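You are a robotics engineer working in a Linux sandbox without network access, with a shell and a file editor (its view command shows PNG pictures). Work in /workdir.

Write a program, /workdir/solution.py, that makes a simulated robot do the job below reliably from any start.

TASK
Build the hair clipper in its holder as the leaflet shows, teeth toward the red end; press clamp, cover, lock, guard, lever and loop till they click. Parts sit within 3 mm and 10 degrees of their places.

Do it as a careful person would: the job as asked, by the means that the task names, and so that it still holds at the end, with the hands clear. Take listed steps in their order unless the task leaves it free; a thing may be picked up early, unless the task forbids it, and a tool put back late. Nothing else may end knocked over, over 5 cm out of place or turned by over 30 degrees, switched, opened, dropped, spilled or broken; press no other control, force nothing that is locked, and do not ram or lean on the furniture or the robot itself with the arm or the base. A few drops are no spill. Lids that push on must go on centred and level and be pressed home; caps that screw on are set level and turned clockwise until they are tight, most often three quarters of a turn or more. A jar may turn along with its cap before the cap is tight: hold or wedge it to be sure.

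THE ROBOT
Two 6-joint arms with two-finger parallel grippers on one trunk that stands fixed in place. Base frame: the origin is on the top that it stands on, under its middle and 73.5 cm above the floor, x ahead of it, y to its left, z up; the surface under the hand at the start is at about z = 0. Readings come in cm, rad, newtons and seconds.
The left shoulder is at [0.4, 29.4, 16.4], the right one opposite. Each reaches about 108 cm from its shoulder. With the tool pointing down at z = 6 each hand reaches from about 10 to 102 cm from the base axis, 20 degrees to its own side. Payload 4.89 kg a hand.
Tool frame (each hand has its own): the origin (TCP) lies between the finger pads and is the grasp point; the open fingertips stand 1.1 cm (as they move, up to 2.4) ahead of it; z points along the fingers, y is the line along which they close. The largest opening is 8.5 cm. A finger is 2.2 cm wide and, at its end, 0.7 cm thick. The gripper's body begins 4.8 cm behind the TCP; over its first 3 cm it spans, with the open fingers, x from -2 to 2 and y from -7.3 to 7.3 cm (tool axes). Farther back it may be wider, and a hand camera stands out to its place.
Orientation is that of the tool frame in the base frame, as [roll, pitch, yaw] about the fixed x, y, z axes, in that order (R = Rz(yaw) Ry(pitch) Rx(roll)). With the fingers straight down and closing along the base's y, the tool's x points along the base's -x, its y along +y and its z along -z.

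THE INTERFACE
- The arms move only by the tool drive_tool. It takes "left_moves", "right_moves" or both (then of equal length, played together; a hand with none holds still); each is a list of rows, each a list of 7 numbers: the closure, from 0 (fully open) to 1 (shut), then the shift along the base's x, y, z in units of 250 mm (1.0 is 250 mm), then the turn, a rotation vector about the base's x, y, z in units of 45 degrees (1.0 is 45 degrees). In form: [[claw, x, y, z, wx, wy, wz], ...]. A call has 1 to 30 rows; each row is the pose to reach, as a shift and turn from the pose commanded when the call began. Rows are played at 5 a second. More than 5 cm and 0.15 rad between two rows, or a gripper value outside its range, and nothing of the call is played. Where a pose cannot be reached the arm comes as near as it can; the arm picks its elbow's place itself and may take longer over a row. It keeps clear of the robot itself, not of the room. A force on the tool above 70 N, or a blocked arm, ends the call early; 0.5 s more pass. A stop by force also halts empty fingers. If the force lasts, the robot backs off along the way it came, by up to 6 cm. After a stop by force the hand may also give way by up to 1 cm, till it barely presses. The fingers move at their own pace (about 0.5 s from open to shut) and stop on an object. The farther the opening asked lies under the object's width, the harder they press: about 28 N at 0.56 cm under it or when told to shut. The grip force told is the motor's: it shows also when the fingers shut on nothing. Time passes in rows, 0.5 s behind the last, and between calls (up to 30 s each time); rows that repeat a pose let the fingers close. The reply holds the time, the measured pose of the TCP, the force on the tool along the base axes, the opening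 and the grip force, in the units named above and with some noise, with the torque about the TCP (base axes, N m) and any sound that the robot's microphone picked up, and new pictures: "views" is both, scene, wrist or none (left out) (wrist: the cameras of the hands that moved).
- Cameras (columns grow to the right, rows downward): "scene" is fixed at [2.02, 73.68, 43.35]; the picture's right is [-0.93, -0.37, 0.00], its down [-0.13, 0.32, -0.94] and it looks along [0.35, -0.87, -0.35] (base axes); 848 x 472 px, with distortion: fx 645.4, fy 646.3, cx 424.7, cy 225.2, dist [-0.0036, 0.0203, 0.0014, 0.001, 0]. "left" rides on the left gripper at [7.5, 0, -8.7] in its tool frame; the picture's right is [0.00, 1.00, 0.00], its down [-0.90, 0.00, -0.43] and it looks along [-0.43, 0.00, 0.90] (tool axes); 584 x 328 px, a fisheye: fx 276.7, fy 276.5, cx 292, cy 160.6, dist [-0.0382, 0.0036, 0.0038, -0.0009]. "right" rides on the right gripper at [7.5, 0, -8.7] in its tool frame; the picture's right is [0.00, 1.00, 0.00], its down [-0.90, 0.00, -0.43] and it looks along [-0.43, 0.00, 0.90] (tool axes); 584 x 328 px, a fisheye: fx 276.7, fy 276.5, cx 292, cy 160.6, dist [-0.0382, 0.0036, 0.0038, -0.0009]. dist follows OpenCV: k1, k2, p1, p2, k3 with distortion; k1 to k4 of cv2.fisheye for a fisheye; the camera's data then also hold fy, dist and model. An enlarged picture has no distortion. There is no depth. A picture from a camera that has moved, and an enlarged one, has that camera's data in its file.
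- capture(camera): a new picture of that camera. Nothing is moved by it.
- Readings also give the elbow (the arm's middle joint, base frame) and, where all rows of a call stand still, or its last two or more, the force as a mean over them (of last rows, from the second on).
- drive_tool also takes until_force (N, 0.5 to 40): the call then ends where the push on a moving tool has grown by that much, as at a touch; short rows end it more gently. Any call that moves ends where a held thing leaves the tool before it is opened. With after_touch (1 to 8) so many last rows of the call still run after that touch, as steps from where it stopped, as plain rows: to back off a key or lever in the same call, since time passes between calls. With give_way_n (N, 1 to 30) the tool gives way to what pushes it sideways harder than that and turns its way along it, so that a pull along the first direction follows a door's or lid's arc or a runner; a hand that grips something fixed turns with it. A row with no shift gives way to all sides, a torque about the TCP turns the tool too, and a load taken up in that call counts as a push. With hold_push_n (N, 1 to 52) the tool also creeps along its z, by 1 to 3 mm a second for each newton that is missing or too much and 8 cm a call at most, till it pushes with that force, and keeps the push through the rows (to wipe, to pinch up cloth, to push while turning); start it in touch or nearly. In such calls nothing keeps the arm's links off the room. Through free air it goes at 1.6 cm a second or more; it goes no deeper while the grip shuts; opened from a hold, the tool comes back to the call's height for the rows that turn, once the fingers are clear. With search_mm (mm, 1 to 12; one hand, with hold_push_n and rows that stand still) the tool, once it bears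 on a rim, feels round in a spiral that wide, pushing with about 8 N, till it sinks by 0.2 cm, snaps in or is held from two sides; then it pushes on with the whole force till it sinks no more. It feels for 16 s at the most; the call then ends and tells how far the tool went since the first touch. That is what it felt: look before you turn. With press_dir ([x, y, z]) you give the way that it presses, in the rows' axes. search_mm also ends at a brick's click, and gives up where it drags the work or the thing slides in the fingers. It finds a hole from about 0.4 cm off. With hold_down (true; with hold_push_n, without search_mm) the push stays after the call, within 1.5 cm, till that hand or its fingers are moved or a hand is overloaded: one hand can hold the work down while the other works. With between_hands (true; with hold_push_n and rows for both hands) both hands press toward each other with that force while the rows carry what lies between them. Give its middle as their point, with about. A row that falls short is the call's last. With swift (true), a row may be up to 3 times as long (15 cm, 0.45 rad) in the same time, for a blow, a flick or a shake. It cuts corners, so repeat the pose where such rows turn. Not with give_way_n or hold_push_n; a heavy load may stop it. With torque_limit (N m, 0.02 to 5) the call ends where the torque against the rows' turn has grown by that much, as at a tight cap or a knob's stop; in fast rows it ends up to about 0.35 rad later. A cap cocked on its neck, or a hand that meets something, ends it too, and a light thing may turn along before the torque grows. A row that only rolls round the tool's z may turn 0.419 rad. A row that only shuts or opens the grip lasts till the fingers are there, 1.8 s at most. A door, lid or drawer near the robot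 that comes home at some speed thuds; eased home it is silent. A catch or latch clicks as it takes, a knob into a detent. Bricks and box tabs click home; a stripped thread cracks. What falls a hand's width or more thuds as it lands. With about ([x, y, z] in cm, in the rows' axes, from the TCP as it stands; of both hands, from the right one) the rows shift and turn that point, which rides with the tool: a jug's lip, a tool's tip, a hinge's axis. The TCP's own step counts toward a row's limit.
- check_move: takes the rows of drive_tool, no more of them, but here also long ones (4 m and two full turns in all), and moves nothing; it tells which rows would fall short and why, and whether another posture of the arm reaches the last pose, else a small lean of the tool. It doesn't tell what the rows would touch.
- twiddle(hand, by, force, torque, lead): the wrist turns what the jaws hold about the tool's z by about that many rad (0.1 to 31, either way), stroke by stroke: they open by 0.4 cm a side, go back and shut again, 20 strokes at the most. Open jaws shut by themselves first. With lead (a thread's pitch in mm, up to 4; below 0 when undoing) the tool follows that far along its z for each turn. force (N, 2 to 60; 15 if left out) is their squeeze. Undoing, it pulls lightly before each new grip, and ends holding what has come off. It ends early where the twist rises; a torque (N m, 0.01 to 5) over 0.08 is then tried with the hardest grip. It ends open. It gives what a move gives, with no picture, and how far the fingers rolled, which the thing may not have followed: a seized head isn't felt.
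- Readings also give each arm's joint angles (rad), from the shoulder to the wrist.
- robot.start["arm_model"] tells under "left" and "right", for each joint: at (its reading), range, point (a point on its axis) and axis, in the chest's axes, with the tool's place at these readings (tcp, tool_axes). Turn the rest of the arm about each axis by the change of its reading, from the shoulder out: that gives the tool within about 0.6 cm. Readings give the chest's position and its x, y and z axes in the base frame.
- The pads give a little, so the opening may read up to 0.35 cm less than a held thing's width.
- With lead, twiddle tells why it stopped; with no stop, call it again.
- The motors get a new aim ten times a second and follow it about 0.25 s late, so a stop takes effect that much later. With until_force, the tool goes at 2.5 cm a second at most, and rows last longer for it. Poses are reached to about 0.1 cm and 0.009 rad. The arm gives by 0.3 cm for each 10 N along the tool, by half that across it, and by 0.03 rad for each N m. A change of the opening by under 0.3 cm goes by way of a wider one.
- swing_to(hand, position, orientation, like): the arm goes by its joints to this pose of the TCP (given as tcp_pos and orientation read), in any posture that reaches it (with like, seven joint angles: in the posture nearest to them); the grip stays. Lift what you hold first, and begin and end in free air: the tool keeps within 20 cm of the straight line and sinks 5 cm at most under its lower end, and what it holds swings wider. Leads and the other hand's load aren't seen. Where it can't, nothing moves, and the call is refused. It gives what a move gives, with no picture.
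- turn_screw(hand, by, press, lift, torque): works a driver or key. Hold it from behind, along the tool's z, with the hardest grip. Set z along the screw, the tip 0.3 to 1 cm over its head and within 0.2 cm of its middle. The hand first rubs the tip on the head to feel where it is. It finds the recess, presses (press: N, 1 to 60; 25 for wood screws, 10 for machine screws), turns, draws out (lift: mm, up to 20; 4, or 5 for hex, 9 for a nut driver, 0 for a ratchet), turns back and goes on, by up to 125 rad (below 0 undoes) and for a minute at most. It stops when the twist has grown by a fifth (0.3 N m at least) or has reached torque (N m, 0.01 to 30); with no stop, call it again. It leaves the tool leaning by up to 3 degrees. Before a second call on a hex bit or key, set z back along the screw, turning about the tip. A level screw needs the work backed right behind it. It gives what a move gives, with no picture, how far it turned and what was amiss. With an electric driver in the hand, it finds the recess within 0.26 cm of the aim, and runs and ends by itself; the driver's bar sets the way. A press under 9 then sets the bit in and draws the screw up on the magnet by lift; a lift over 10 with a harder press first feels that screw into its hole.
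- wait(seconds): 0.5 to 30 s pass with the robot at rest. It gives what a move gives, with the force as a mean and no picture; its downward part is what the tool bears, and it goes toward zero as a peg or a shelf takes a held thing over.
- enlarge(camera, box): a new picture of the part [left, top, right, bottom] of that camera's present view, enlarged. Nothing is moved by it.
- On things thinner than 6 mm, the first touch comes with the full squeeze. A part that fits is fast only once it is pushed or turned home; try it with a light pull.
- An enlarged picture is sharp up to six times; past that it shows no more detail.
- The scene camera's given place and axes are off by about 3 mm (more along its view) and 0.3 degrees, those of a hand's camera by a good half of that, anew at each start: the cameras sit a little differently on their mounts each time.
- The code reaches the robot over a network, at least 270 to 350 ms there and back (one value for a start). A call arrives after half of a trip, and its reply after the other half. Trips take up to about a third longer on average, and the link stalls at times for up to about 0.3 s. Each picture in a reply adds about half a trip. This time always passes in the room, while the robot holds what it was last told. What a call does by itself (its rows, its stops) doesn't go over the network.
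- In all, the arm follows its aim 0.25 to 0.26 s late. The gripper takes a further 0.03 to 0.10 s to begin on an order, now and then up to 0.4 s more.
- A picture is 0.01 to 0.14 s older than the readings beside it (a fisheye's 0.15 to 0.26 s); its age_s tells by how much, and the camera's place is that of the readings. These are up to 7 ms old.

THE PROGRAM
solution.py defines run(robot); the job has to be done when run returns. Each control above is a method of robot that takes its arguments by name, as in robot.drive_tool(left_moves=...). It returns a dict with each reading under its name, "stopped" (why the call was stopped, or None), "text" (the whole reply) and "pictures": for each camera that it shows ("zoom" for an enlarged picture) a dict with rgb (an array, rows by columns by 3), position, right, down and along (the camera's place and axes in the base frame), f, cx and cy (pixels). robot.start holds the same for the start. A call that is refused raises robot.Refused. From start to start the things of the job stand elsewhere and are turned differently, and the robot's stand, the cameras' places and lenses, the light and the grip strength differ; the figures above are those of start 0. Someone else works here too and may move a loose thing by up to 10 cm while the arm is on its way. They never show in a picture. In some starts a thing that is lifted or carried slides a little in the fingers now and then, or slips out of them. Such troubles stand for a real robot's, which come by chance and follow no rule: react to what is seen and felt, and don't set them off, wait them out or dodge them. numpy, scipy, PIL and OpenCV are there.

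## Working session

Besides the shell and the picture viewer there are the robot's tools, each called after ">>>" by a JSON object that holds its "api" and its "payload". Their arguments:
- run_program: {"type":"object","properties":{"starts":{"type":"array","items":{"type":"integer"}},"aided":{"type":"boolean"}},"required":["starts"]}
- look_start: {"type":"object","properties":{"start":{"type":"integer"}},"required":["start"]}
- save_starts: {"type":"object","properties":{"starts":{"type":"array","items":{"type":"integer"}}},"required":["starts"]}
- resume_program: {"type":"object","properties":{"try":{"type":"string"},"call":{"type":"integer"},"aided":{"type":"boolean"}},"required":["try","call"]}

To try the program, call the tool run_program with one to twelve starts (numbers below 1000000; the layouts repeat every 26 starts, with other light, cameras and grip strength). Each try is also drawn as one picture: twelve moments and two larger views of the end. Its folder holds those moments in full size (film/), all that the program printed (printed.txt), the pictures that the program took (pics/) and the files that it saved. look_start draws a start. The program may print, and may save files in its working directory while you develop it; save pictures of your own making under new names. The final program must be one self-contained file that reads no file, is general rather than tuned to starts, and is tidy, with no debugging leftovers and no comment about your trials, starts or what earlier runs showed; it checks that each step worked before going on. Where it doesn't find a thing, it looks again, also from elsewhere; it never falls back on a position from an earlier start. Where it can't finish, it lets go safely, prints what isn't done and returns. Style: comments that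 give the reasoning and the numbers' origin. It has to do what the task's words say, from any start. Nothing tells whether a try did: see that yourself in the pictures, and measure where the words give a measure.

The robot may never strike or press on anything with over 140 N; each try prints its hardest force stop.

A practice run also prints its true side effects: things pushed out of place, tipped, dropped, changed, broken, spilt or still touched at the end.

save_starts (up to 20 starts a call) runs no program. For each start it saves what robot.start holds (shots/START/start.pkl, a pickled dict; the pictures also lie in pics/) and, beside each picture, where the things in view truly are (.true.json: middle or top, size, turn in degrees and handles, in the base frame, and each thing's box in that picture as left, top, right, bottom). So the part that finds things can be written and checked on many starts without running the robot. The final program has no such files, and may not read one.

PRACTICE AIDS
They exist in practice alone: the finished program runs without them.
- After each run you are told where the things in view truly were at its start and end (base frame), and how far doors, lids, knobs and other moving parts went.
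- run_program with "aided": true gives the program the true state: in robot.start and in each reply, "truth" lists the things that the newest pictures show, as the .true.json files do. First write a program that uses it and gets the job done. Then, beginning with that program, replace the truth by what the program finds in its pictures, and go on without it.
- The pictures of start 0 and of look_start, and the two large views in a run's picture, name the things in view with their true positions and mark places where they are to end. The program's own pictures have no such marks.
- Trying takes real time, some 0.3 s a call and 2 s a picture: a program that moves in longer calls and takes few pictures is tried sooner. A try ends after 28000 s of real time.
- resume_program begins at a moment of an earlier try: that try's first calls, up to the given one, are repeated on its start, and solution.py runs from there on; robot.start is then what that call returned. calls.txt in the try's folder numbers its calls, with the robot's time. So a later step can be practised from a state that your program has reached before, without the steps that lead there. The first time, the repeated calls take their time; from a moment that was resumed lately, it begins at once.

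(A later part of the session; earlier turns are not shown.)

>>> {"api": "run_program", "payload": {"starts": [18,10,11,12,14,15,2,7], "aided": true}}

```text
start 18: the program ran to its end; ended at 831 s after 404 calls; force stops 0; side effects: none; picture: runs/030_start18/film.png
truly, at the start (base frame, cm): open clipper shell middle [35.6, 35.1, 1.7], turned -116.0 degrees; switch slider middle [42.2, 50.6, 0.9], turned 132.0 degrees; circuit board middle [40.2, -6.2, 2.0], turned -100.0 degrees; battery pack middle [36.9, 53.8, 1.0], turned -99.0 degrees; clipper motor middle [17.3, 18.0, 0.9], turned -150.0 degrees; drive block middle [15.2, 7.5, 0.5], turned -149.0 degrees; gold comb plate middle [39.1, -11.8, 1.5], turned -100.0 degrees; steel comb plate middle [37.9, -18.5, 1.6], turned -100.0 degrees; motor clamp middle [23.6, 5.7, 0.8], turned -164.0 degrees; clipper cover middle [25.6, -7.7, 1.0], turned -69.0 degrees; plate lock middle [26.6, -20.7, 0.5], turned 70.0 degrees; grey guard comb middle [25.5, -28.6, 0.9], turned -97.0 degrees; taper lever middle [43.1, 3.5, 0.6], turned -62.0 degrees; hanging loop middle [17.4, 42.0, 0.5], turned 119.0 degrees; clipper leaflet middle [56.6, 2.4, 13.3], turned -91.0 degrees; ribbed rest middle [39.0, -12.8, 0.7], turned -100.0 degrees
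truly, at the end (base frame, cm): open clipper shell middle [34.2, 11.7, 4.7], turned -90.0 degrees; circuit board middle [34.9, 11.1, 5.0], turned -90.0 degrees; battery pack middle [34.9, 15.4, 4.4], turned -90.0 degrees; clipper motor middle [34.9, 7.8, 4.3], turned -89.0 degrees; drive block middle [34.9, 4.4, 5.0], turned -90.0 degrees; gold comb plate middle [34.9, 3.7, 5.6], turned -90.0 degrees; steel comb plate middle [35.0, 3.6, 5.9], turned -90.0 degrees; motor clamp middle [34.9, 8.0, 4.8], turned -90.0 degrees; clipper cover middle [34.9, 12.3, 5.6], turned -90.0 degrees; plate lock middle [35.0, 4.7, 6.6], turned 90.0 degrees; grey guard comb middle [35.0, 2.0, 6.2], turned -90.0 degrees; taper lever middle [31.8, 8.7, 4.8], turned -90.0 degrees; hanging loop middle [34.9, 20.7, 4.7], turned -90.0 degrees
14 all

start 10: the program ran to its end; ended at 860 s after 437 calls; force stops 0; side effects: none; picture: runs/030_start10/film.png
truly, at the start (base frame, cm): open clipper shell middle [32.8, 24.2, 1.7], turned -90.0 degrees; switch slider middle [46.8, 19.0, 0.9], turned -64.0 degrees; circuit board middle [28.7, -25.8, 2.0], turned -101.0 degrees; battery pack middle [24.7, 31.9, 1.0], turned -85.0 degrees; clipper motor middle [22.6, 25.0, 0.9], turned 179.0 degrees; drive block middle [15.7, -2.1, 0.5], turned -96.0 degrees; gold comb plate middle [27.6, -31.4, 1.5], turned -101.0 degrees; steel comb plate middle [26.3, -38.0, 1.6], turned -101.0 degrees; motor clamp middle [13.7, -20.6, 0.8], turned -91.0 degrees; clipper cover middle [16.9, -12.6, 1.0], turned -178.0 degrees; plate lock middle [16.5, -31.9, 0.5], turned -43.0 degrees; grey guard comb middle [18.2, -39.0, 0.9], turned 33.0 degrees; taper lever middle [27.9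, 11.7, 0.6], turned -145.0 degrees; hanging loop middle [38.3, 5.9, 0.5], turned -130.0 degrees; clipper leaflet middle [53.5, -4.5, 13.3], turned -91.0 degrees; ribbed rest middle [27.4, -32.3, 0.7], turned -101.0 degrees
truly, at the end (base frame, cm): open clipper shell middle [29.2, -3.3, 4.7], turned -90.0 degrees; circuit board middle [29.9, -4.0, 5.0], turned -90.0 degrees; battery pack middle [29.9, 0.3, 4.4], turned -90.0 degrees; clipper motor middle [30.0, -7.3, 4.3], turned -90.0 degrees; drive block middle [29.9, -10.7, 5.0], turned -90.0 degrees; gold comb plate middle [29.9, -11.4, 5.6], turned -90.0 degrees; steel comb plate middle [30.0, -11.4, 5.9], turned -90.0 degrees; motor clamp middle [30.0, -7.0, 4.8], turned -90.0 degrees; clipper cover middle [29.9, -2.7, 5.6], turned -90.0 degrees; plate lock middle [30.0, -10.3, 6.6], turned -90.0 degrees; grey guard comb middle [30.0, -13.0, 6.2], turned -90.0 degrees; taper lever middle [26.8, -6.3, 4.8], turned -90.0 degrees; hanging loop middle [29.9, 5.6, 4.7], turned -90.0 degrees
14 all

start 11: the program ran to its end; ended at 838 s after 435 calls; force stops 0; side effects: none; picture: runs/030_start11/film.png
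truly, at the start (base frame, cm): open clipper shell middle [42.8, 15.6, 1.7], turned -77.0 degrees; switch slider middle [26.2, 1.9, 0.9], turned 21.0 degrees; circuit board middle [33.0, -29.2, 2.0], turned -105.0 degrees; battery pack middle [21.3, -21.6, 1.0], turned 148.0 degrees; clipper motor middle [28.5, -7.5, 0.9], turned -145.0 degrees; drive block middle [43.7, -31.9, 0.5], turned -159.0 degrees; gold comb plate middle [31.5, -34.7, 1.5], turned -105.0 degrees; steel comb plate middle [29.8, -41.3, 1.6], turned -105.0 degrees; motor clamp middle [25.5, -2.1, 0.8], turned 118.0 degrees; clipper cover middle [45.9, -7.6, 1.0], turned -88.0 degrees; plate lock middle [22.5, -12.9, 0.5], turned 30.0 degrees; taper lever middle [28.1, 33.0, 0.6], turned -119.0 degrees; hanging loop middle [31.2, 8.8, 0.5], turned 16.0 degrees; clipper leaflet middle [60.8, -9.1, 13.3], turned -88.0 degrees; ribbed rest middle [31.3, -35.7, 0.7], turned -105.0 degrees
truly, at the end (base frame, cm): open clipper shell middle [34.3, -8.2, 4.7], turned -90.0 degrees; switch slider middle [35.0, -8.8, 4.3], turned -90.0 degrees; circuit board middle [34.9, -8.9, 5.0], turned -91.0 degrees; battery pack middle [35.0, -4.6, 4.4], turned -91.0 degrees; clipper motor middle [35.0, -12.1, 4.3], turned -91.0 degrees; drive block middle [34.9, -15.6, 5.0], turned -91.0 degrees; gold comb plate middle [34.9, -16.2, 5.6], turned -91.0 degrees; steel comb plate middle [35.0, -16.3, 5.9], turned -91.0 degrees; motor clamp middle [35.0, -11.9, 4.8], turned 89.0 degrees; clipper cover middle [35.0, -7.6, 5.6], turned -90.0 degrees; plate lock middle [34.9, -15.2, 6.6], turned -90.0 degrees; grey guard comb middle [34.9, -17.9, 6.2], turned -91.0 degrees; taper lever middle [31.8, -11.2, 4.8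], turned -90.0 degrees; hanging loop middle [35.0, 0.7, 4.7], turned -90.0 degrees
14 all

start 12: the program ran to its end; ended at 907 s after 453 calls; force stops 0; side effects: none; picture: runs/030_start12/film.png
truly, at the start (base frame, cm): open clipper shell middle [50.4, 32.4, 1.7], turned -165.0 degrees; switch slider middle [41.0, -1.7, 0.9], turned -1.0 degrees; circuit board middle [36.4, -16.7, 2.0], turned -106.0 degrees; battery pack middle [26.9, 3.7, 1.0], turned -48.0 degrees; clipper motor middle [26.4, 21.0, 0.9], turned -49.0 degrees; drive block middle [10.0, -2.9, 0.5], turned -91.0 degrees; gold comb plate middle [34.8, -22.1, 1.5], turned -106.0 degrees; steel comb plate middle [32.9, -28.7, 1.6], turned -106.0 degrees; motor clamp middle [45.6, -4.2, 0.8], turned 158.0 degrees; clipper cover middle [48.5, -30.4, 1.0], turned -13.0 degrees; plate lock middle [42.5, -18.1, 0.5], turned -13.0 degrees; grey guard comb middle [23.5, -31.4, 0.9], turned -60.0 degrees; taper lever middle [17.1, -7.0, 0.6], turned 134.0 degrees; clipper leaflet middle [60.9, 1.1, 13.3], turned -88.0 degrees; ribbed rest middle [34.5, -23.1, 0.7], turned -106.0 degrees
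truly, at the end (base frame, cm): open clipper shell middle [34.3, 1.8, 4.7], turned -90.0 degrees; circuit board middle [35.0, 1.1, 5.0], turned -92.0 degrees; battery pack middle [35.0, 5.5, 4.4], turned -90.0 degrees; clipper motor middle [35.0, -2.1, 4.3], turned -90.0 degrees; drive block middle [35.0, -5.6, 5.0], turned -90.0 degrees; gold comb plate middle [35.0, -6.2, 5.6], turned -90.0 degrees; steel comb plate middle [35.0, -6.3, 5.9], turned -90.0 degrees; motor clamp middle [35.0, -1.9, 4.8], turned 89.0 degrees; clipper cover middle [35.0, 2.4, 5.6], turned -90.0 degrees; plate lock middle [35.0, -5.2, 6.6], turned 90.0 degrees; grey guard comb middle [35.0, -7.9, 6.2], turned -90.0 degrees; taper lever middle [31.9, -1.2, 4.8], turned -90.0 degrees; hanging loop middle [35.1, 10.7, 4.7], turned -90.0 degrees
14 all

start 14: the program ran to its end; ended at 1093 s after 520 calls; force stops 0; side effects: none; picture: runs/030_start14/film.png
truly, at the start (base frame, cm): open clipper shell middle [28.8, 20.7, 1.7], turned 2.0 degrees; switch slider middle [28.9, -17.7, 0.9], turned 72.0 degrees; circuit board middle [18.8, -8.1, 2.0], turned -107.0 degrees; battery pack middle [39.0, 7.1, 1.0], turned 69.0 degrees; clipper motor middle [9.6, 28.5, 0.9], turned -99.0 degrees; drive block middle [37.9, -5.8, 0.5], turned -68.0 degrees; gold comb plate middle [17.0, -13.6, 1.5], turned -107.0 degrees; steel comb plate middle [15.0, -20.1, 1.6], turned -107.0 degrees; motor clamp middle [21.4, 44.2, 0.8], turned -23.0 degrees; clipper cover middle [38.3, -34.6, 1.0], turned -121.0 degrees; plate lock middle [24.2, -28.1, 0.5], turned 161.0 degrees; grey guard comb middle [10.0, 7.9, 0.9], turned 38.0 degrees; taper lever middle [17.0, 7.5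, 0.6], turned 88.0 degrees; hanging loop middle [21.4, 28.7, 0.5], turned 175.0 degrees; clipper leaflet middle [53.3, 0.4, 13.3], turned -89.0 degrees
truly, at the end (base frame, cm): open clipper shell middle [29.3, 1.8, 4.7], turned -90.0 degrees; switch slider middle [30.0, 1.2, 4.3], turned 180.0 degrees; circuit board middle [30.0, 1.1, 5.0], turned -90.0 degrees; battery pack middle [30.0, 5.5, 4.4], turned -89.0 degrees; clipper motor middle [30.0, -2.2, 4.3], turned -90.0 degrees; drive block middle [30.1, -5.6, 5.0], turned -90.0 degrees; gold comb plate middle [30.1, -6.3, 5.6], turned -90.0 degrees; steel comb plate middle [30.1, -6.3, 5.9], turned -90.0 degrees; motor clamp middle [30.0, -2.0, 4.8], turned -90.0 degrees; clipper cover middle [30.0, 2.3, 5.6], turned -90.0 degrees; plate lock middle [30.0, -5.3, 6.6], turned -90.0 degrees; grey guard comb middle [30.0, -7.9, 6.2], turned -90.0 degrees; taper lever middle [26.9, -1.3, 4.8], turned -90.0 degrees; hanging loop middle [30.0, 10.7, 4.7], turned -90.0 degrees
14 all

start 15: the program ran to its end; ended at 937 s after 460 calls; force stops 0; side effects: none; picture: runs/030_start15/film.png
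truly, at the start (base frame, cm): open clipper shell middle [40.0, 24.8, 1.7], turned -96.0 degrees; switch slider middle [26.5, 3.6, 0.9], turned 151.0 degrees; circuit board middle [39.4, -25.8, 2.0], turned -74.0 degrees; battery pack middle [45.1, 6.6, 1.0], turned -94.0 degrees; clipper motor middle [13.2, 16.7, 0.9], turned -58.0 degrees; drive block middle [18.9, -11.9, 0.5], turned -123.0 degrees; gold comb plate middle [41.0, -31.2, 1.5], turned -74.0 degrees; steel comb plate middle [43.0, -37.7, 1.6], turned -74.0 degrees; motor clamp middle [44.3, -8.1, 0.8], turned -153.0 degrees; clipper cover middle [27.4, -31.7, 1.0], turned 98.0 degrees; grey guard comb middle [31.8, -49.3, 0.9], turned -12.0 degrees; taper lever middle [15.8, -0.5, 0.6], turned -41.0 degrees; hanging loop middle [31.5, 10.4, 0.5], turned 83.0 degrees; clipper leaflet middle [59.9, -16.6, 13.3], turned -95.0 degrees; ribbed rest middle [41.3, -32.2, 0.7], turned -74.0 degrees
truly, at the end (base frame, cm): open clipper shell middle [34.3, -8.2, 4.7], turned -91.0 degrees; switch slider middle [35.0, -8.8, 4.3], turned 90.0 degrees; circuit board middle [35.0, -8.9, 5.0], turned -91.0 degrees; battery pack middle [35.1, -4.6, 4.4], turned -92.0 degrees; clipper motor middle [34.9, -12.1, 4.3], turned -92.0 degrees; drive block middle [34.9, -15.6, 5.0], turned -91.0 degrees; gold comb plate middle [34.9, -16.2, 5.6], turned -90.0 degrees; steel comb plate middle [34.9, -16.3, 5.9], turned -90.0 degrees; motor clamp middle [35.0, -11.9, 4.8], turned 89.0 degrees; clipper cover middle [35.0, -7.6, 5.6], turned -91.0 degrees; plate lock middle [35.0, -15.2, 6.6], turned 89.0 degrees; grey guard comb middle [34.9, -17.9, 6.2], turned -90.0 degrees; taper lever middle [31.8, -11.2, 4.8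], turned -90.0 degrees; hanging loop middle [35.1, 0.7, 4.7], turned -90.0 degrees
14 all

start 2: the program ran to its end; ended at 839 s after 382 calls; force stops 0; side effects: none; picture: runs/030_start2/film.png
truly, at the start (base frame, cm): open clipper shell middle [32.1, 37.2, 1.7], turned -122.0 degrees; switch slider middle [21.9, 6.8, 0.9], turned -115.0 degrees; circuit board middle [30.3, -23.2, 2.0], turned -92.0 degrees; battery pack middle [39.8, 1.9, 1.0], turned 59.0 degrees; clipper motor middle [7.6, 1.3, 0.9], turned -83.0 degrees; drive block middle [34.9, -44.3, 0.5], turned -59.0 degrees; gold comb plate middle [30.1, -28.9, 1.5], turned -92.0 degrees; steel comb plate middle [29.9, -35.7, 1.6], turned -92.0 degrees; motor clamp middle [39.0, 12.3, 0.8], turned 12.0 degrees; clipper cover middle [47.2, -29.6, 1.0], turned 109.0 degrees; plate lock middle [11.3, -18.5, 0.5], turned -133.0 degrees; grey guard comb middle [19.7, -33.9, 0.9], turned 159.0 degrees; taper lever middle [13.3, -11.2, 0.6], turned -14.0 degrees; hanging loop middle [20.3, 13.6, 0.5], turned 62.0 degrees; clipper leaflet middle [54.5, 2.8, 13.3], turned -91.0 degrees
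truly, at the end (base frame, cm): open clipper shell middle [29.2, -3.2, 4.7], turned -90.0 degrees; switch slider middle [30.0, -3.9, 4.3], turned -1.0 degrees; circuit board middle [30.0, -3.9, 5.0], turned -90.0 degrees; battery pack middle [30.0, 0.4, 4.4], turned -90.0 degrees; clipper motor middle [30.0, -7.2, 4.3], turned -90.0 degrees; drive block middle [29.9, -10.7, 5.0], turned -90.0 degrees; gold comb plate middle [30.0, -11.3, 5.6], turned -90.0 degrees; steel comb plate middle [29.9, -11.4, 5.9], turned -90.0 degrees; motor clamp middle [29.9, -7.0, 4.8], turned -90.0 degrees; clipper cover middle [29.9, -2.7, 5.6], turned -90.0 degrees; plate lock middle [29.9, -10.3, 6.6], turned -90.0 degrees; grey guard comb middle [29.9, -12.9, 6.2], turned -90.0 degrees; taper lever middle [26.8, -6.3, 4.8], turned -91.0 degrees; hanging loop middle [30.0, 5.7, 4.7], turned -90.0 degrees
14 all

start 7: the program ran to its end; ended at 796 s after 405 calls; force stops 0; side effects: none; picture: runs/030_start7/film.png
truly, at the start (base frame, cm): open clipper shell middle [46.7, 41.9, 1.7], turned -153.0 degrees; switch slider middle [10.8, 21.4, 0.9], turned 112.0 degrees; circuit board middle [36.6, -9.4, 2.0], turned -120.0 degrees; battery pack middle [34.9, 23.3, 1.0], turned 47.0 degrees; clipper motor middle [21.9, 6.7, 0.9], turned 4.0 degrees; drive block middle [27.0, 23.1, 0.5], turned 138.0 degrees; gold comb plate middle [33.8, -14.3, 1.5], turned -120.0 degrees; steel comb plate middle [30.3, -20.2, 1.6], turned -120.0 degrees; motor clamp middle [21.2, 33.1, 0.8], turned 20.0 degrees; clipper cover middle [39.4, -30.7, 1.0], turned 4.0 degrees; plate lock middle [23.0, -11.8, 0.5], turned -51.0 degrees; grey guard comb middle [12.2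, -7.8, 0.9], turned -102.0 degrees; taper lever middle [14.1, 14.7, 0.6], turned -135.0 degrees; hanging loop middle [-0.9, 16.6, 0.5], turned -34.0 degrees; clipper leaflet middle [55.1, 4.7, 13.3], turned -88.0 degrees; ribbed rest middle [33.3, -15.2, 0.7], turned -120.0 degrees
truly, at the end (base frame, cm): open clipper shell middle [29.3, 6.8, 4.7], turned -90.0 degrees; switch slider middle [29.9, 6.1, 4.3], turned -180.0 degrees; circuit board middle [29.9, 6.1, 5.0], turned -90.0 degrees; battery pack middle [30.0, 10.4, 4.4], turned -89.0 degrees; clipper motor middle [30.0, 2.8, 4.3], turned -90.0 degrees; drive block middle [30.0, -0.6, 5.0], turned -90.0 degrees; gold comb plate middle [30.0, -1.3, 5.6], turned -91.0 degrees; steel comb plate middle [30.0, -1.4, 5.9], turned -91.0 degrees; motor clamp middle [30.0, 3.0, 4.8], turned -89.0 degrees; clipper cover middle [30.0, 7.3, 5.6], turned -89.0 degrees; plate lock middle [30.0, -0.3, 6.6], turned 90.0 degrees; grey guard comb middle [30.0, -2.9, 6.2], turned -91.0 degrees; taper lever middle [26.9, 3.7, 4.8], turned -90.0 degrees; hanging loop middle [29.9, 15.7, 4.7], turned -90.0 degrees
14 all
```

```bash
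cd /workdir; python3 dev/odd.py '030_start*' 14
```

```text
##### 030_start2 [('-63.75', '[]')]
 == motor t 284 call 101
    choose ('left', True, 180, -15) 576
    rec True q [.85 .85 .59] at [7.6, 1.3, .9] err [-. -.] 0 est 0
    choose ('left', True, 180, -15) 576
    grasp ('left', True, 180, -15) w 4.38 False False
    choose ('left', True, 180, -30) 576
    rec False q [.12 .12 .12] truth [7.8, -7.3, .9] yaw -84.0
    search at [7.8, -7.3, .9] err [.2 -.] 2 est 0
    rec True q [.82 .82 .82] at [7.8, -7.3, .9] err [-. -.] 0 est 0
    grasp ('right', False, 180, 0) w 2.27
    inf True [. . -. . . -.] q0 .87 max .88 w 2.27
    lower True off [.02 .02 .06] F [.3 -.2 .6] w 2.27
    seated True [.74 .32 .67 .66 .66 .58] shell [-1.316 -.059 -.002]
    truth in seat [.06 -.04 .03] yaw 0 [3.4, 5.2]
 == block t 543 call 218
    rec True q [.9 .9 .9] at [34.9, -44.3, .5] err [.1 .] -0 est 0
    grasp ('right', False, 0, 0) w 3.38
    inf True [. . . -. -. -.] q0 .91 max .91 w 3.38
    [584 238] went: [.16, -.14, .04] SANK [.7, 3.5, .6] 3.38
    lower False off [.12 .13 .17] F [.78 .16 7.95] w 3.38
    inf True [.01 . -.14 -. . -.] q0 .72 max .89 w 3.38
    lower True off [.01 -.03 .02] F [-.7 . -.2] w 3.38
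    seated True [.69 .25 .4 .42 .54 .47] shell [-1.189 .015 -.01]
    truth in seat [-.02 .05 .06] yaw 0 [4.6, 5.5]
##### 030_start7 [('-54.25', '[]')]
##### 030_start10 [('-64.25', '[]')]
 == slider t 217 call 59
    choose ('left', False, 270, -15) 2304
    rec True q [.76 .76 .76] at [46.8, 19.0, .9] err [-. .] 1 est 0
    choose ('left', False, 180, -15) 2304
    grasp ('left', False, 180, -15) w 1.18
    moved aside [40.5 22.2 3.] lean 15 t 248 call 76
    rec True q [.8 .8 .79] at [40.8, 20.8, .9] err [-. -.] -1 est 0
    grasp ('left', False, 0, 0) w 1.18
    inf True [-.01 -.01 . . -. -.] q0 .77 max .77 w 1.18
    lower True off [.1 .07 .01] F [-.3 .1 1.] w 1.18
    seated True [.74 .71 .57 .57 .61 .61] shell [-1.208 .021 -.]
    truth in seat [.05 -.03 .01] yaw 0 [3.4, 5.2]
 == lock t 627 call 302
    choose ('left', True, 0, 0) 1152
    rec True q [.85 .85 .85] at [16.5, -31.9, .5] err [. -.1] -0 est 0
    choose ('left', True, 180, 0) 1152
    grasp ('left', True, 180, 0) w 1.41
    moved aside [19.9 -27. 2.6] lean 0 t 657 call 319
    rec True q [.73 .73 .73] at [20.0, -27.0, .5] err [-.1 .] 0 est 0
    grasp ('left', False, 0, 0) w 3.38
    inf True [-. -. . -. . -.] q0 .69 max .84 w 3.38
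    lower True off [.03 .03 .04] F [-.4 -.4 .4] w 3.38
    truth in seat [-.01 .03 .06] yaw -0 [6.1, 7.1]
 == guard t 694 call 343
    choose ('left', False, 180, -30) 576
    rec True q [.7 .7 .7] at [18.2, -39.0, .9] err [. .] 0 est 0
    choose ('left', False, 180, -30) 576
    grasp ('left', False, 180, -30) w 5.33
    moved aside [20.2 -30. 2.3] lean 30 t 726 call 359
    rec True q [.72 .72 .72] at [20.0, -30.0, .9] err [-. .] 0 est 0
    grasp ('left', False, 0, 0) w 5.27
    inf True [.01 . -. -. . .] q0 .73 max .73 w 5.27
    lower True off [-.09 .1 -.14] F [-.5 1.9 .2] w 5.27
    truth in seat [.03 .03 -.08] yaw -0 [5.3, 7.0]
##### 030_start11 [('-69.0', '[]')]
 == motor t 315 call 125
    choose ('left', False, 0, 30) 576
    rec True q [.74 .74 .56] at [28.5, -7.5, .9] err [-.1 -.] -0 est 0
    choose ('left', False, 0, 30) 576
    grasp ('left', False, 0, 30) w 2.4
    moved aside [16. -9.6 3.2] lean 30 t 346 call 143
    rec True q [.72 .72 .71] at [16.9, -8.9, .9] err [-. -.1] 0 est 0
    grasp ('left', False, 0, 0) w 2.29
    inf True [-. -. -. -. -. -.] q0 .87 max .87 w 2.29
    lower True off [.02 .04 -.] F [-.7 -.1 -.9] w 2.29
    seated True [.74 .35 .62 .59 .55 .56] shell [-1.306 -.047 .002]
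    truth in seat [.05 -.04 .03] yaw 1 [3.4, 5.2]
 == guard t 651 call 338
    choose ('right', True, 0, -30) 576
    rec True q [.67 .67 .67] at [7.3, -29.0, .9] err [-. -.] 1 est 0
    choose ('right', True, 0, -30) 576
    grasp ('right', True, 0, -30) w 3.48
    moved aside [13.8 -23. 2.6] lean 30 t 692 call 357
    rec True q [.79 .79 .79] at [13.9, -23.8, .9] err [. -.1] 0 est 0
    grasp ('left', False, 0, 0) w 5.26
    inf True [-. . . . . .] q0 .86 max .86 w 5.26
    lower True off [-.04 -.01 -.14] F [-.8 -.6 .] w 5.26
    truth in seat [-.06 .04 -.08] yaw -0 [5.3, 7.0]
##### 030_start12 [('-53.75', '[]')]
 == motor t 333 call 130
    rec True q [.85 .85 .85] at [26.4, 21.0, .9] err [-. -.1] 0 est 0
    grasp ('left', False, 0, 0) w 2.32
    [357 144] LEFT [.4, -.3, .3] 1.6
    STOPPED at [30.2 10.6 11.8] goals [[26.3, 21.0, 11.8], [35.0, -2.0, 11.8], [35.0, -2.0, 8.9]] a part slipped out of the left hand
    search at [20.4, 13.2, .9] err [-. .1] -0 est 0
    rec True q [.76 .76 .76] at [20.4, 13.2, .9] err [-. .] 0 est 0
    grasp ('left', False, 0, 0) w 2.28
    inf True [-.01 -. . -. -. .] q0 .85 max .85 w 2.28
    lower True off [.06 -.01 .05] F [-.2 .3 1.] w 2.28
    seated True [.78 .42 .65 .67 .57 .59] shell [-1.299 .047 .001]
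    truth in seat [.03 -.06 .03] yaw -0 [3.4, 5.2]
 == battery t 404 call 169
    choose ('left', False, 0, -15) 576
    rec True q [.78 .78 .62] at [26.9, 3.7, 1.0] err [. .] 0 est 0
    choose ('left', False, 0, -15) 576
    grasp ('left', False, 0, -15) w 2.61
    [429 184] LEFT [-.5, -.3, -.6] 1.78
    STOPPED at [22.4 9.6 8.] goals [[25.3, 5.5, 11.1], [25.3, 5.5, 11.9], [22.4, 9.7, 11.9], [22.4, 9.7, 7.4], [22.8, 9.2, 5.4]] a part slipped out of the left hand
    search at [22.5, 9.4, 1.0] err [.1 .] 180 est 180
    choose ('left', True, 180, 150) 576
    rec True q [.62 .62 .62] at [22.5, 9.4, 1.0] err [.1 .1] -0 est 0
    grasp ('left', False, 0, 0) w 2.6
    inf True [. -. -. -. . .] q0 .89 max .91 w 2.6
    lower True off [-.04 -.06 .07] F [.4 -.3 -.5] w 2.6
    seated True [.84 .39 .62 .63 .65 .63] shell [-1.31 .046 -.009]
    truth in seat [-.06 .01 .07] yaw 1 [3.4, 5.3]
 == block t 555 call 255
    choose ('left', True, 180, 0) 576
    rec True q [.92 .92 .92] at [10.0, -2.9, .5] err [-. .] -0 est 0
    choose ('left', True, 180, 0) 576
    grasp ('left', True, 180, 0) w 2.5
    moved aside [14. 3. 2.5] lean 0 t 584 call 271
    rec True q [.89 .89 .89] at [14.0, 3.1, .5] err [-. -.1] -1 est 0
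    grasp ('left', False, 0, 0) w 3.42
    inf True [-.01 -. . . -. .] q0 .91 max .91 w 3.42
    lower True off [-.01 -.04 .01] F [.4 .2 -.4] w 3.42
    seated True [.66 .24 .4 .4 .48 .53] shell [-1.271 .026 -.007]
    truth in seat [-.05 .02 .06] yaw 0 [4.6, 5.5]
 == loop t 814 call 410
    choose ('left', False, 0, -30) 576
    rec True q [.74 .73 .73] at [10.1, 30.8, .5] err [. .] -0 est 0
    choose ('left', False, 0, -30) 576
    grasp ('left', False, 0, -30) w 2.03
    moved aside [13.4 22.4 2.7] lean 30 t 846 call 427
    rec True q [.75 .75 .75] at [13.9, 23.9, .5] err [. .] -1 est 0
    grasp ('right', False, 0, 0) w 2.0
    inf True [-. -. -. -. . .] q0 .82 max .83 w 2.0
    lower True off [-.01 .02 -.01] F [-.5 -1.6 2.] w 2.0
    truth in seat [-.01 .05 .05] yaw 0 [4.2, 5.1]
##### 030_start14 [('-59.25', '[]')]
 == shell t 162 call 38
    rec True q [.71 .71 .33] at [28.8, 20.7, 1.7] err [-. .] 0 est 0
    grasp ('left', False, 0, 0) w 5.74 False False
    rec False q [.08 .08 .08] truth [33.6, 25.5, 1.7] yaw -2.0
    search at [33.6, 25.5, 1.7] err [-.1 .] 0 est 0
    rec True q [.68 .68 .68] at [33.6, 25.5, 1.7] err [-. -.] 0 est 0
    grasp ('right', False, 0, 0) w 4.57
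    inf True [-. . . . . -.] q0 .77 max .77 w 4.57
    lower True off [-.01 -.02 .02] F [-.2 .4 -.3] w 4.57
    seated True [.76 .19 .66 .63 .33 .23] shell [-1.247 -.03 -.005]
    truth in seat [-.07 .03 -.03] yaw 0 [3.0, 6.5]
 == motor t 331 call 119
    choose ('left', False, 180, -30) 576
    rec True q [.74 .73 .73] at [9.6, 28.5, .9] err [. .] -1 est 0
    choose ('left', False, 180, -30) 576
    grasp ('left', False, 180, -30) w 2.43
    moved aside [13.9 22.8 3.1] lean 30 t 367 call 135
    rec True q [.74 .74 .56] at [14.1, 23.9, .9] err [. .] 0 est 0
    grasp ('right', False, 180, 0) w 2.3
    inf True [-. -. -. . . -.] q0 .84 max .84 w 2.3
    lower True off [-.01 -.02 .17] F [1.5 -.4 -.8] w 2.3
    seated True [.69 .34 .63 .63 .64 .56] shell [-1.316 .064 -.]
    truth in seat [.05 -.07 .03] yaw 2 [3.4, 5.2]
 == clamp t 459 call 188
    choose ('right', False, 0, -30) 1152
    rec True q [.75 .75 .75] at [21.4, 44.2, .8] err [-. .] -1 est 0
    choose ('right', False, 0, -30) 1152
    grasp ('right', False, 0, -30) w 3.16
    moved aside [30.1 32.6 2.9] lean 30 t 495 call 205
    rec True q [.81 .81 .8] at [29.1, 33.0, .8] err [-. -.] -0 est 0
    grasp ('right', False, 0, 0) w 3.14
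    inf True [-.01 -. . . . -.] q0 .69 max .70 w 3.14
    lower True off [.01 -.01 .] F [-.4 -.7 .2] w 3.14
    truth in seat [-.05 -.03 .] yaw 0 [4.0, 5.6]
 == block t 575 call 252
    choose ('right', True, 0, 0) 576
    rec True q [.95 .95 .95] at [37.9, -5.8, .5] err [.1 .] -0 est 0
    choose ('right', True, 0, 0) 576
    grasp ('right', True, 0, 0) w 2.5
    moved aside [41. -. 2.5] lean 0 t 605 call 268
    rec True q [.95 .95 .95] at [41.0, .0, .5] err [. -.] -0 est 0
    grasp ('right', False, 0, 0) w 4.61 False False
    rec True q [.94 .94 .94] at [41.0, .0, .5] err [-. .] -0 est 0
    grasp ('right', False, 180, 0) w 4.61 False False
    rec True q [.93 .93 .93] at [41.0, .0, .5] err [. -.] -0 est 0
    grasp ('left', False, 0, 0) w 4.6 False False
    ...
    lower True off [-. .04 .02] F [.1 -.3 -.3] w 3.39
    seated True [.89 .28 .6 .62 .63 .63] shell [-1.357 .019 .]
    truth in seat [.05 -.04 .06] yaw -0 [4.6, 5.5]
##### 030_start15 [('-69.25', '[]')]
 == lock t 643 call 325
    choose ('right', False, 0, -30) 1152
    rec True q [.85 .85 .85] at [17.5, -44.9, .5] err [. -.1] 1 est 0
    choose ('right', False, 0, -30) 1152
    grasp ('right', False, 0, -30) w 3.41
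    [678 342] right hand would fall short: row 22 (row 22: the arm would meet the robot's body; short by .8 cm and 5.236 rad; another posture of the arm reaches the last pose
    [678 343] right hand would fall short: row 20 (row 20: the arm would meet the robot's body; short by .5 cm and 4.765 rad; another posture of the arm reaches the last pose
    moved aside [26.5 -34.4 2.6] lean 30 t 741 call 349
    rec True q [.79 .79 .79] at [26.0, -33.0, .5] err [. -.] 1 est 0
    grasp ('left', False, 180, 0) w 3.39
    inf True [. -. -. . -. -.] q0 .75 max .75 w 3.39
    lower True off [-.07 -.02 .06] F [.4 -1.6 .2] w 3.39
    truth in seat [-.11 -.08 .07] yaw 180 [6.1, 7.1]
##### 030_start18 [('-49.5', '[]')]
 == loop t 707 call 350
    [707 351] left hand would fall short: row 24, 25 (row 24: the arm would meet the robot's body; short by .6 cm and .0 rad; no clear posture reaches the last pose from here
    [707 352] left hand would fall short: row 21, 22, 23, 24, 25, 26 (row 21: the arm would meet the robot's body; short by .3 cm and .017 rad; no clear posture reaches the l
    [714 354] right hand would fall short: row 14, 15 (row 14: the arm would meet the robot's body; short by 1.7 cm and .0 rad; no clear posture reaches the last pose from he
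    [716 356] left hand would fall short: row 28 (row 28: the arm would meet the robot's body; short by 1.1 cm and .0 rad; another posture of the arm reaches the last pose) N
    [716 357] left hand would fall short: row 26 (row 26: the arm would meet the robot's body; short by 1.2 cm and .0 rad; another posture of the arm reaches the last pose) N
    choose ('left', True, 338, -30) 571
    rec True q [.7 .7 .7] at [17.4, 42.0, .5] err [-.1 -.] -1 est 0
    [740 364] right hand would fall short: row 22, 23 (row 22: the arm would meet the robot's body; short by .8 cm and .0 rad; no clear posture reaches the last pose from her
    choose ('right', False, 22, -30) 570
    choose ('right', False, 22, -30) 570
    rec True q [.71 .71 .71] at [17.4, 42.0, .5] err [-. .1] -0 est 0
    ...
    [817 399] heard: snap [-1.1, -1.1, 7.2] 1.99
    lower True off [-.08 -.03 -.06] F [-1.1 -1.1 7.2] w 1.99
    truth in seat [.03 -.03 .06] yaw -0 [4.2, 5.1]
```

```bash
cd /workdir && dev/lg 030_start14 block 220 | sed -n 1,42p; dev/lg 030_start2 block 220 | sed -n 1,16p; dev/lg 030_start18 loop 150 | tail -22
```

```text
== block t 575 call 252 cpu 113
 choose ('right', True, 0, 0) 576
 recognise True q [0.95 0.95 0.95] at [37.9, -5.8, 0.5] err [0.1 0. ] -0 tilt 0 est 0
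 choose ('right', True, 0, 0) 576
 grasp ('right', True, 0, 0) w 2.5 [-0.022 -0.008 -0.026 0.006 0.002 -0. ] 152
 [604 267] TOUCH [-1.2, 0.2, 0.0] 2.5
 moved aside [41. -0. 2.5] lean 0 t 605 call 268
 recognise True q [0.95 0.95 0.95] at [41.0, 0.0, 0.5] err [ 0. -0.] -0 tilt 0 est 0
 [623 279] TOUCH [0.7, 0.4, 0.6] 4.61
 grasp ('right', False, 0, 0) w 4.61 False False
 recognise True q [0.94 0.94 0.94] at [41.0, 0.0, 0.5] err [-0. 0.] -0 tilt 0 est 0
 [643 290] TOUCH [-0.6, -0.9, 1.5] 4.61
 grasp ('right', False, 180, 0) w 4.61 False False
 recognise True q [0.93 0.93 0.93] at [41.0, 0.0, 0.5] err [ 0. -0.] -0 tilt 0 est 0
 [665 300] TOUCH [-0.7, -0.2, -0.2] 4.6
 grasp ('left', False, 0, 0) w 4.6 False False
 recognise True q [0.92 0.92 0.92] at [41.0, 0.0, 0.5] err [-0. 0.] -0 tilt 0 est 0
 [684 310] TOUCH [0.5, 0.6, 0.5] 4.61
 grasp ('left', False, 180, 0) w 4.61 False False
 recognise True q [0.93 0.93 0.93] at [41.0, 0.0, 0.5] err [ 0. -0.] -0 tilt 0 est 0
 [704 320] TOUCH [-0.3, -0.4, -0.4] 4.57
 grasp ('left', False, 0, 0) w 4.57 False False
 recognise True q [0.92 0.92 0.92] at [41.0, 0.0, 0.5] err [ 0. -0.] -0 tilt 0 est 0
 [726 333] TOUCH [0.2, 0.0, 0.9] 4.62
 grasp ('left', False, 180, 0) w 4.62 False False
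 recognise True q [0.94 0.94 0.94] at [41.0, 0.0, 0.5] err [-0. -0.1] -0 tilt 0 est 0
 [751 344] TOUCH [-1.2, -0.1, -0.1] 4.58
 grasp ('right', False, 0, 0) w 4.58 False False
 recognise True q [0.93 0.93 0.93] at [41.0, 0.0, 0.5] err [-0. -0.] -0 tilt 0 est 0
 [772 355] TOUCH [-0.7, -0.1, 0.2] 4.62
 grasp ('right', False, 180, 0) w 3.39 [-0.007 -0.002 0.197 0.002 -0.004 -0.003] 161
 in fingers True [-0. -0. -0. -0. -0. 0.] q0 0.94 max 0.95 w 3.39
 [787 364] TOUCH [0.1, -0.3, -0.3] 3.39
 lower True off [-0. 0.04 0.02] F [ 0.1 -0.3 -0.3] w 3.39
 seated True [0.89 0.28 0.6 0.62 0.63 0.63] shell [-1.357 0.019 0. ]
 truth in seat [ 0.05 -0.04 0.06] yaw -0 tilt 0 [4.6, 5.5]
== gold plate t 792 call 368 cpu 123
 recognise True q [0.77 0.76 0.75] at [17.0, -13.6, 1.5] err [0. 0.] -0 tilt 0 est 0
 grasp ('right', False, 0, 0) w 4.01 [-0.077 0.003 0.027 0.002 -0.004 -0.006] 136
 in fingers True [-0. -0.01 0. 0. 0. -0. ] q0 0.78 max 0.78 w 4.01
 [826 387] TOUCH [-0.3, -0.1, -0.2] 4.01
 [830 390] TOUCH [0.7, -0.1, 0.0] 4.01
== block t 543 call 218 cpu 138
 recognise True q [0.9 0.9 0.9] at [34.9, -44.3, 0.5] err [0.1 0. ] -0 tilt 0 est 0
 grasp ('right', False, 0, 0) w 3.38 [-0.03 -0.009 -0.013 0.002 -0.002 -0.001] 148
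 in fingers True [ 0. 0. 0. -0. -0. -0.] q0 0.91 max 0.91 w 3.38
 [574 235] TOUCH [0.3, -0.3, 0.5] 3.38
 [579 237] TOUCH [0.8, -0.1, 0.4] 3.38
 [584 238] went: [0.16, -0.14, 0.04] SANK [0.7, 3.5, 0.6] 3.38
 lower False off [0.12 0.13 0.17] F [0.78 0.16 7.95] w 3.38
 in fingers True [ 0.01 0. -0.14 -0. 0. -0. ] q0 0.72 max 0.89 w 3.38
 [596 245] TOUCH [-0.7, 0.0, -0.2] 3.38
 lower True off [ 0.01 -0.03 0.02] F [-0.7 0. -0.2] w 3.38
 seated True [0.69 0.25 0.4 0.42 0.54 0.47] shell [-1.189 0.015 -0.01 ]
 truth in seat [-0.02 0.05 0.06] yaw 0 tilt 0 [4.6, 5.5]
== gold plate t 600 call 249 cpu 142
 recognise True q [0.91 0.9 0.73] at [30.1, -28.9, 1.5] err [0. 0.] 0 tilt 0 est 0
 grasp ('right', False, 0, 0) w 4.01 [-0.06 0.002 -0.063 0. 0.002 -0.001] 141
== loop t 707 call 350 cpu 111
 [707 351] left hand would fall short: row 24, 25 (row 24: the arm would meet the robot's body; short by 0.6 cm and 0.0 rad; no clear posture reaches 
 [707 352] left hand would fall short: row 21, 22, 23, 24, 25, 26 (row 21: the arm would meet the robot's body; short by 0.3 cm and 0.017 rad; no clea
 [714 354] right hand would fall short: row 14, 15 (row 14: the arm would meet the robot's body; short by 1.7 cm and 0.0 rad; no clear posture reaches
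 [716 356] left hand would fall short: row 28 (row 28: the arm would meet the robot's body; short by 1.1 cm and 0.0 rad; another posture of the arm re
 [716 357] left hand would fall short: row 26 (row 26: the arm would meet the robot's body; short by 1.2 cm and 0.0 rad; another posture of the arm re
 choose ('left', True, 338, -30) 571
 recognise True q [0.7 0.7 0.7] at [17.4, 42.0, 0.5] err [-0.1 -0. ] -1 tilt 0 est 0
 [740 364] right hand would fall short: row 22, 23 (row 22: the arm would meet the robot's body; short by 0.8 cm and 0.0 rad; no clear posture reaches
 choose ('right', False, 22, -30) 570
 choose ('right', False, 22, -30) 570
 recognise True q [0.71 0.71 0.71] at [17.4, 42.0, 0.5] err [-0. 0.1] -0 tilt 0 est 0
 choose ('right', False, 22, -30) 570
 grasp ('right', False, 22, -30) w 1.88 [-0.043 -0.005 0.144 0.007 -0.006 0.006] 98
 [780 380] TOUCH [0.1, 0.0, 0.4] 1.84
 moved aside [26. 31.3 2.6] lean 30 t 782 call 381
 recognise True q [0.73 0.73 0.73] at [26.1, 32.9, 0.5] err [-0. -0.] 0 tilt 0 est 0
 grasp ('right', False, 0, 0) w 1.99 [ 0.031 -0.01 0.048 0.002 -0.005 0. ] 148
 in fingers True [-0. -0. -0. -0. -0. 0.] q0 0.86 max 0.86 w 1.99
 [817 399] heard: snap [-1.1, -1.1, 7.2] 1.99
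 lower True off [-0.08 -0.03 -0.06] F [-1.1 -1.1 7.2] w 1.99
 truth in seat [ 0.03 -0.03 0.06] yaw -0 tilt 0 [4.2, 5.1]
```

```bash
cd /workdir && ls runs | tail -15 && wc -l src/*.py && dev/lg 030_start14 block | head -120
```

```text
025_start6
026_start18
027_start0
027_start3
028_start0
028_start3
029_start53
030_start10
030_start11
030_start12
030_start14
030_start15
030_start18
030_start2
030_start7
   14 src/00_head.py
  197 src/10_geom.py
  186 src/20_models.py
   82 src/25_parts.py
  201 src/30_vision.py
  194 src/40_arm.py
  101 src/50_room.py
  179 src/55_find.py
  104 src/60_holds.py
  487 src/80_job.py
 1745 total
== block t 575 call 252 cpu 113
 choose ('right', True, 0, 0) 576
 recognise True q [0.95 0.95 0.95] at [37.9, -5.8, 0.5] err [0.1 0. ] -0 tilt 0 est 0
 choose ('right', True, 0, 0) 576
 grasp ('right', True, 0, 0) w 2.5 [-0.022 -0.008 -0.026 0.006 0.002 -0. ] 152
 [604 267] TOUCH [-1.2, 0.2, 0.0] 2.5
 moved aside [41. -0. 2.5] lean 0 t 605 call 268
 recognise True q [0.95 0.95 0.95] at [41.0, 0.0, 0.5] err [ 0. -0.] -0 tilt 0 est 0
 [623 279] TOUCH [0.7, 0.4, 0.6] 4.61
 grasp ('right', False, 0, 0) w 4.61 False False
 recognise True q [0.94 0.94 0.94] at [41.0, 0.0, 0.5] err [-0. 0.] -0 tilt 0 est 0
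 [643 290] TOUCH [-0.6, -0.9, 1.5] 4.61
 grasp ('right', False, 180, 0) w 4.61 False False
 recognise True q [0.93 0.93 0.93] at [41.0, 0.0, 0.5] err [ 0. -0.] -0 tilt 0 est 0
 [665 300] TOUCH [-0.7, -0.2, -0.2] 4.6
 grasp ('left', False, 0, 0) w 4.6 False False
 recognise True q [0.92 0.92 0.92] at [41.0, 0.0, 0.5] err [-0. 0.] -0 tilt 0 est 0
 [684 310] TOUCH [0.5, 0.6, 0.5] 4.61
 grasp ('left', False, 180, 0) w 4.61 False False
 recognise True q [0.93 0.93 0.93] at [41.0, 0.0, 0.5] err [ 0. -0.] -0 tilt 0 est 0
 [704 320] TOUCH [-0.3, -0.4, -0.4] 4.57
 grasp ('left', False, 0, 0) w 4.57 False False
 recognise True q [0.92 0.92 0.92] at [41.0, 0.0, 0.5] err [ 0. -0.] -0 tilt 0 est 0
 [726 333] TOUCH [0.2, 0.0, 0.9] 4.62
 grasp ('left', False, 180, 0) w 4.62 False False
 recognise True q [0.94 0.94 0.94] at [41.0, 0.0, 0.5] err [-0. -0.1] -0 tilt 0 est 0
 [751 344] TOUCH [-1.2, -0.1, -0.1] 4.58
 grasp ('right', False, 0, 0) w 4.58 False False
 recognise True q [0.93 0.93 0.93] at [41.0, 0.0, 0.5] err [-0. -0.] -0 tilt 0 est 0
 [772 355] TOUCH [-0.7, -0.1, 0.2] 4.62
 grasp ('right', False, 180, 0) w 3.39 [-0.007 -0.002 0.197 0.002 -0.004 -0.003] 161
 in fingers True [-0. -0. -0. -0. -0. 0.] q0 0.94 max 0.95 w 3.39
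 [787 364] TOUCH [0.1, -0.3, -0.3] 3.39
 lower True off [-0. 0.04 0.02] F [ 0.1 -0.3 -0.3] w 3.39
 seated True [0.89 0.28 0.6 0.62 0.63 0.63] shell [-1.357 0.019 0. ]
 truth in seat [ 0.05 -0.04 0.06] yaw -0 tilt 0 [4.6, 5.5]
== gold plate t 792 call 368 cpu 123
 recognise True q [0.77 0.76 0.75] at [17.0, -13.6, 1.5] err [0. 0.] -0 tilt 0 est 0
 grasp ('right', False, 0, 0) w 4.01 [-0.077 0.003 0.027 0.002 -0.004 -0.006] 136
 in fingers True [-0. -0.01 0. 0. 0. -0. ] q0 0.78 max 0.78 w 4.01
 [826 387] TOUCH [-0.3, -0.1, -0.2] 4.01
 [830 390] TOUCH [0.7, -0.1, 0.0] 4.01
 [848 391] went: [0.05, -0.13, -0.12] [-0.5, 6.6, 6.4] 4.01
 lower True off [ 0.13 0.05 -0.13] F [-1.09 -0.59 7.5 ] w 4.01
 seated True [0.74 0.3 0.52 0.55 0.6 0.59] shell [-1.212 0.039 0.004]
 truth in seat [ 0.05 0.01 -0.01] yaw -0 tilt 0 [5.5, 5.8]
== steel plate t 852 call 395 cpu 125
 recognise True q [0.83 0.83 0.82] at [15.0, -20.1, 1.6] err [-0. 0.] -0 tilt 0 est 0
 grasp ('left', False, 0, 0) w 4.62 [-0.019 -0.016 0.064 0.004 -0.005 -0.002] 152
 in fingers True [-0. -0. -0. -0. -0. -0.] q0 0.85 max 0.86 w 4.62
 [890 412] TOUCH [-0.1, 0.0, 0.9] 4.62
 lower True off [ 0.01 0.04 -0.07] F [-0.1 0. 0.9] w 4.62
 seated True [0.82 0.3 0.48 0.46 0.34 0.51] shell [-1.218 0.05 0.003]
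 truth in seat [-0.04 0.01 0.01] yaw -0 tilt 0 [5.7, 6.0]
== lock t 894 call 416 cpu 129
 recognise True q [0.82 0.82 0.82] at [24.2, -28.1, 0.5] err [-0. -0.] 1 tilt 0 est 0
 grasp ('left', False, 0, 0) w 3.4 [ 0.007 0.017 -0.013 -0.003 -0.002 0.003] 143
 in fingers True [ 0. -0. -0. -0. -0. -0.] q0 0.64 max 0.64 w 3.4
 [929 436] heard: snap TOUCH [-0.9, 0.4, 0.3] 3.4
 lower True off [ 0.03 -0.05 0.06] F [-0.9 0.4 0.3] w 3.4
 truth in seat [-0.04 0.02 0.07] yaw -0 tilt 0 [6.1, 7.1]
== guard t 933 call 439 cpu 131
 recognise True q [0.7 0.7 0.7] at [10.0, 7.9, 0.9] err [ 0. -0.] 0 tilt 0 est 0
 grasp ('left', False, 180, 0) w 5.32 [-0.006 -0.006 0.034 -0.001 -0.007 0.002] 285
 in fingers True [-0. 0. -0. 0. 0. -0.] q0 0.83 max 0.83 w 5.32
 [975 463] heard: snap TOUCH [-2.3, -0.8, -1.5] 5.32
 lower True off [-0.02 -0.04 -0.1 ] F [-2.3 -0.8 -1.5] w 5.32
 truth in seat [ 0. 0. -0.07] yaw -0 tilt 0 [5.3, 7.0]
== lever t 979 call 466 cpu 134
 recognise True q [0.83 0.82 0.82] at [17.0, 7.5, 0.6] err [-0.1 0. ] 1 tilt 0 est 0
 grasp ('left', False, 0, 0) w 3.99 [ 0.031 -0.004 0.017 -0.004 -0.002 -0.003] 164
 in fingers True [-0. -0.01 0. 0. 0. 0. ] q0 0.76 max 0.80 w 3.99
 [1027 491] heard: snap TOUCH [-0.2, 1.0, -0.3] 3.99
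 lower True off [ 0. -0.03 0.04] F [-0.2 1. -0.3] w 3.99
 truth in seat [ 0.04 -0.03 0.08] yaw -0 tilt 0 [4.2, 5.3]
== loop t 1031 call 494 cpu 136
 recognise True q [0.72 0.72 0.72] at [21.4, 28.7, 0.5] err [-0. -0.] 1 tilt 0 est 0
 grasp ('right', False, 0, 0) w 2.0 [-0.037 -0.012 0.008 0.004 -0.003 0.006] 171
 in fingers True [ 0. 0. 0. -0. 0. 0.] q0 0.81 max 0.81 w 2.0
 [1081 516] heard: snap [-0.1, -0.6, 7.8] 2.0
 lower True off [-0.04 0.02 -0.13] F [-0.1 -0.6 7.8] w 2.0
 truth in seat [-0.07 -0.01 0.06] yaw -0 tilt 0 [4.2, 5.1]
```

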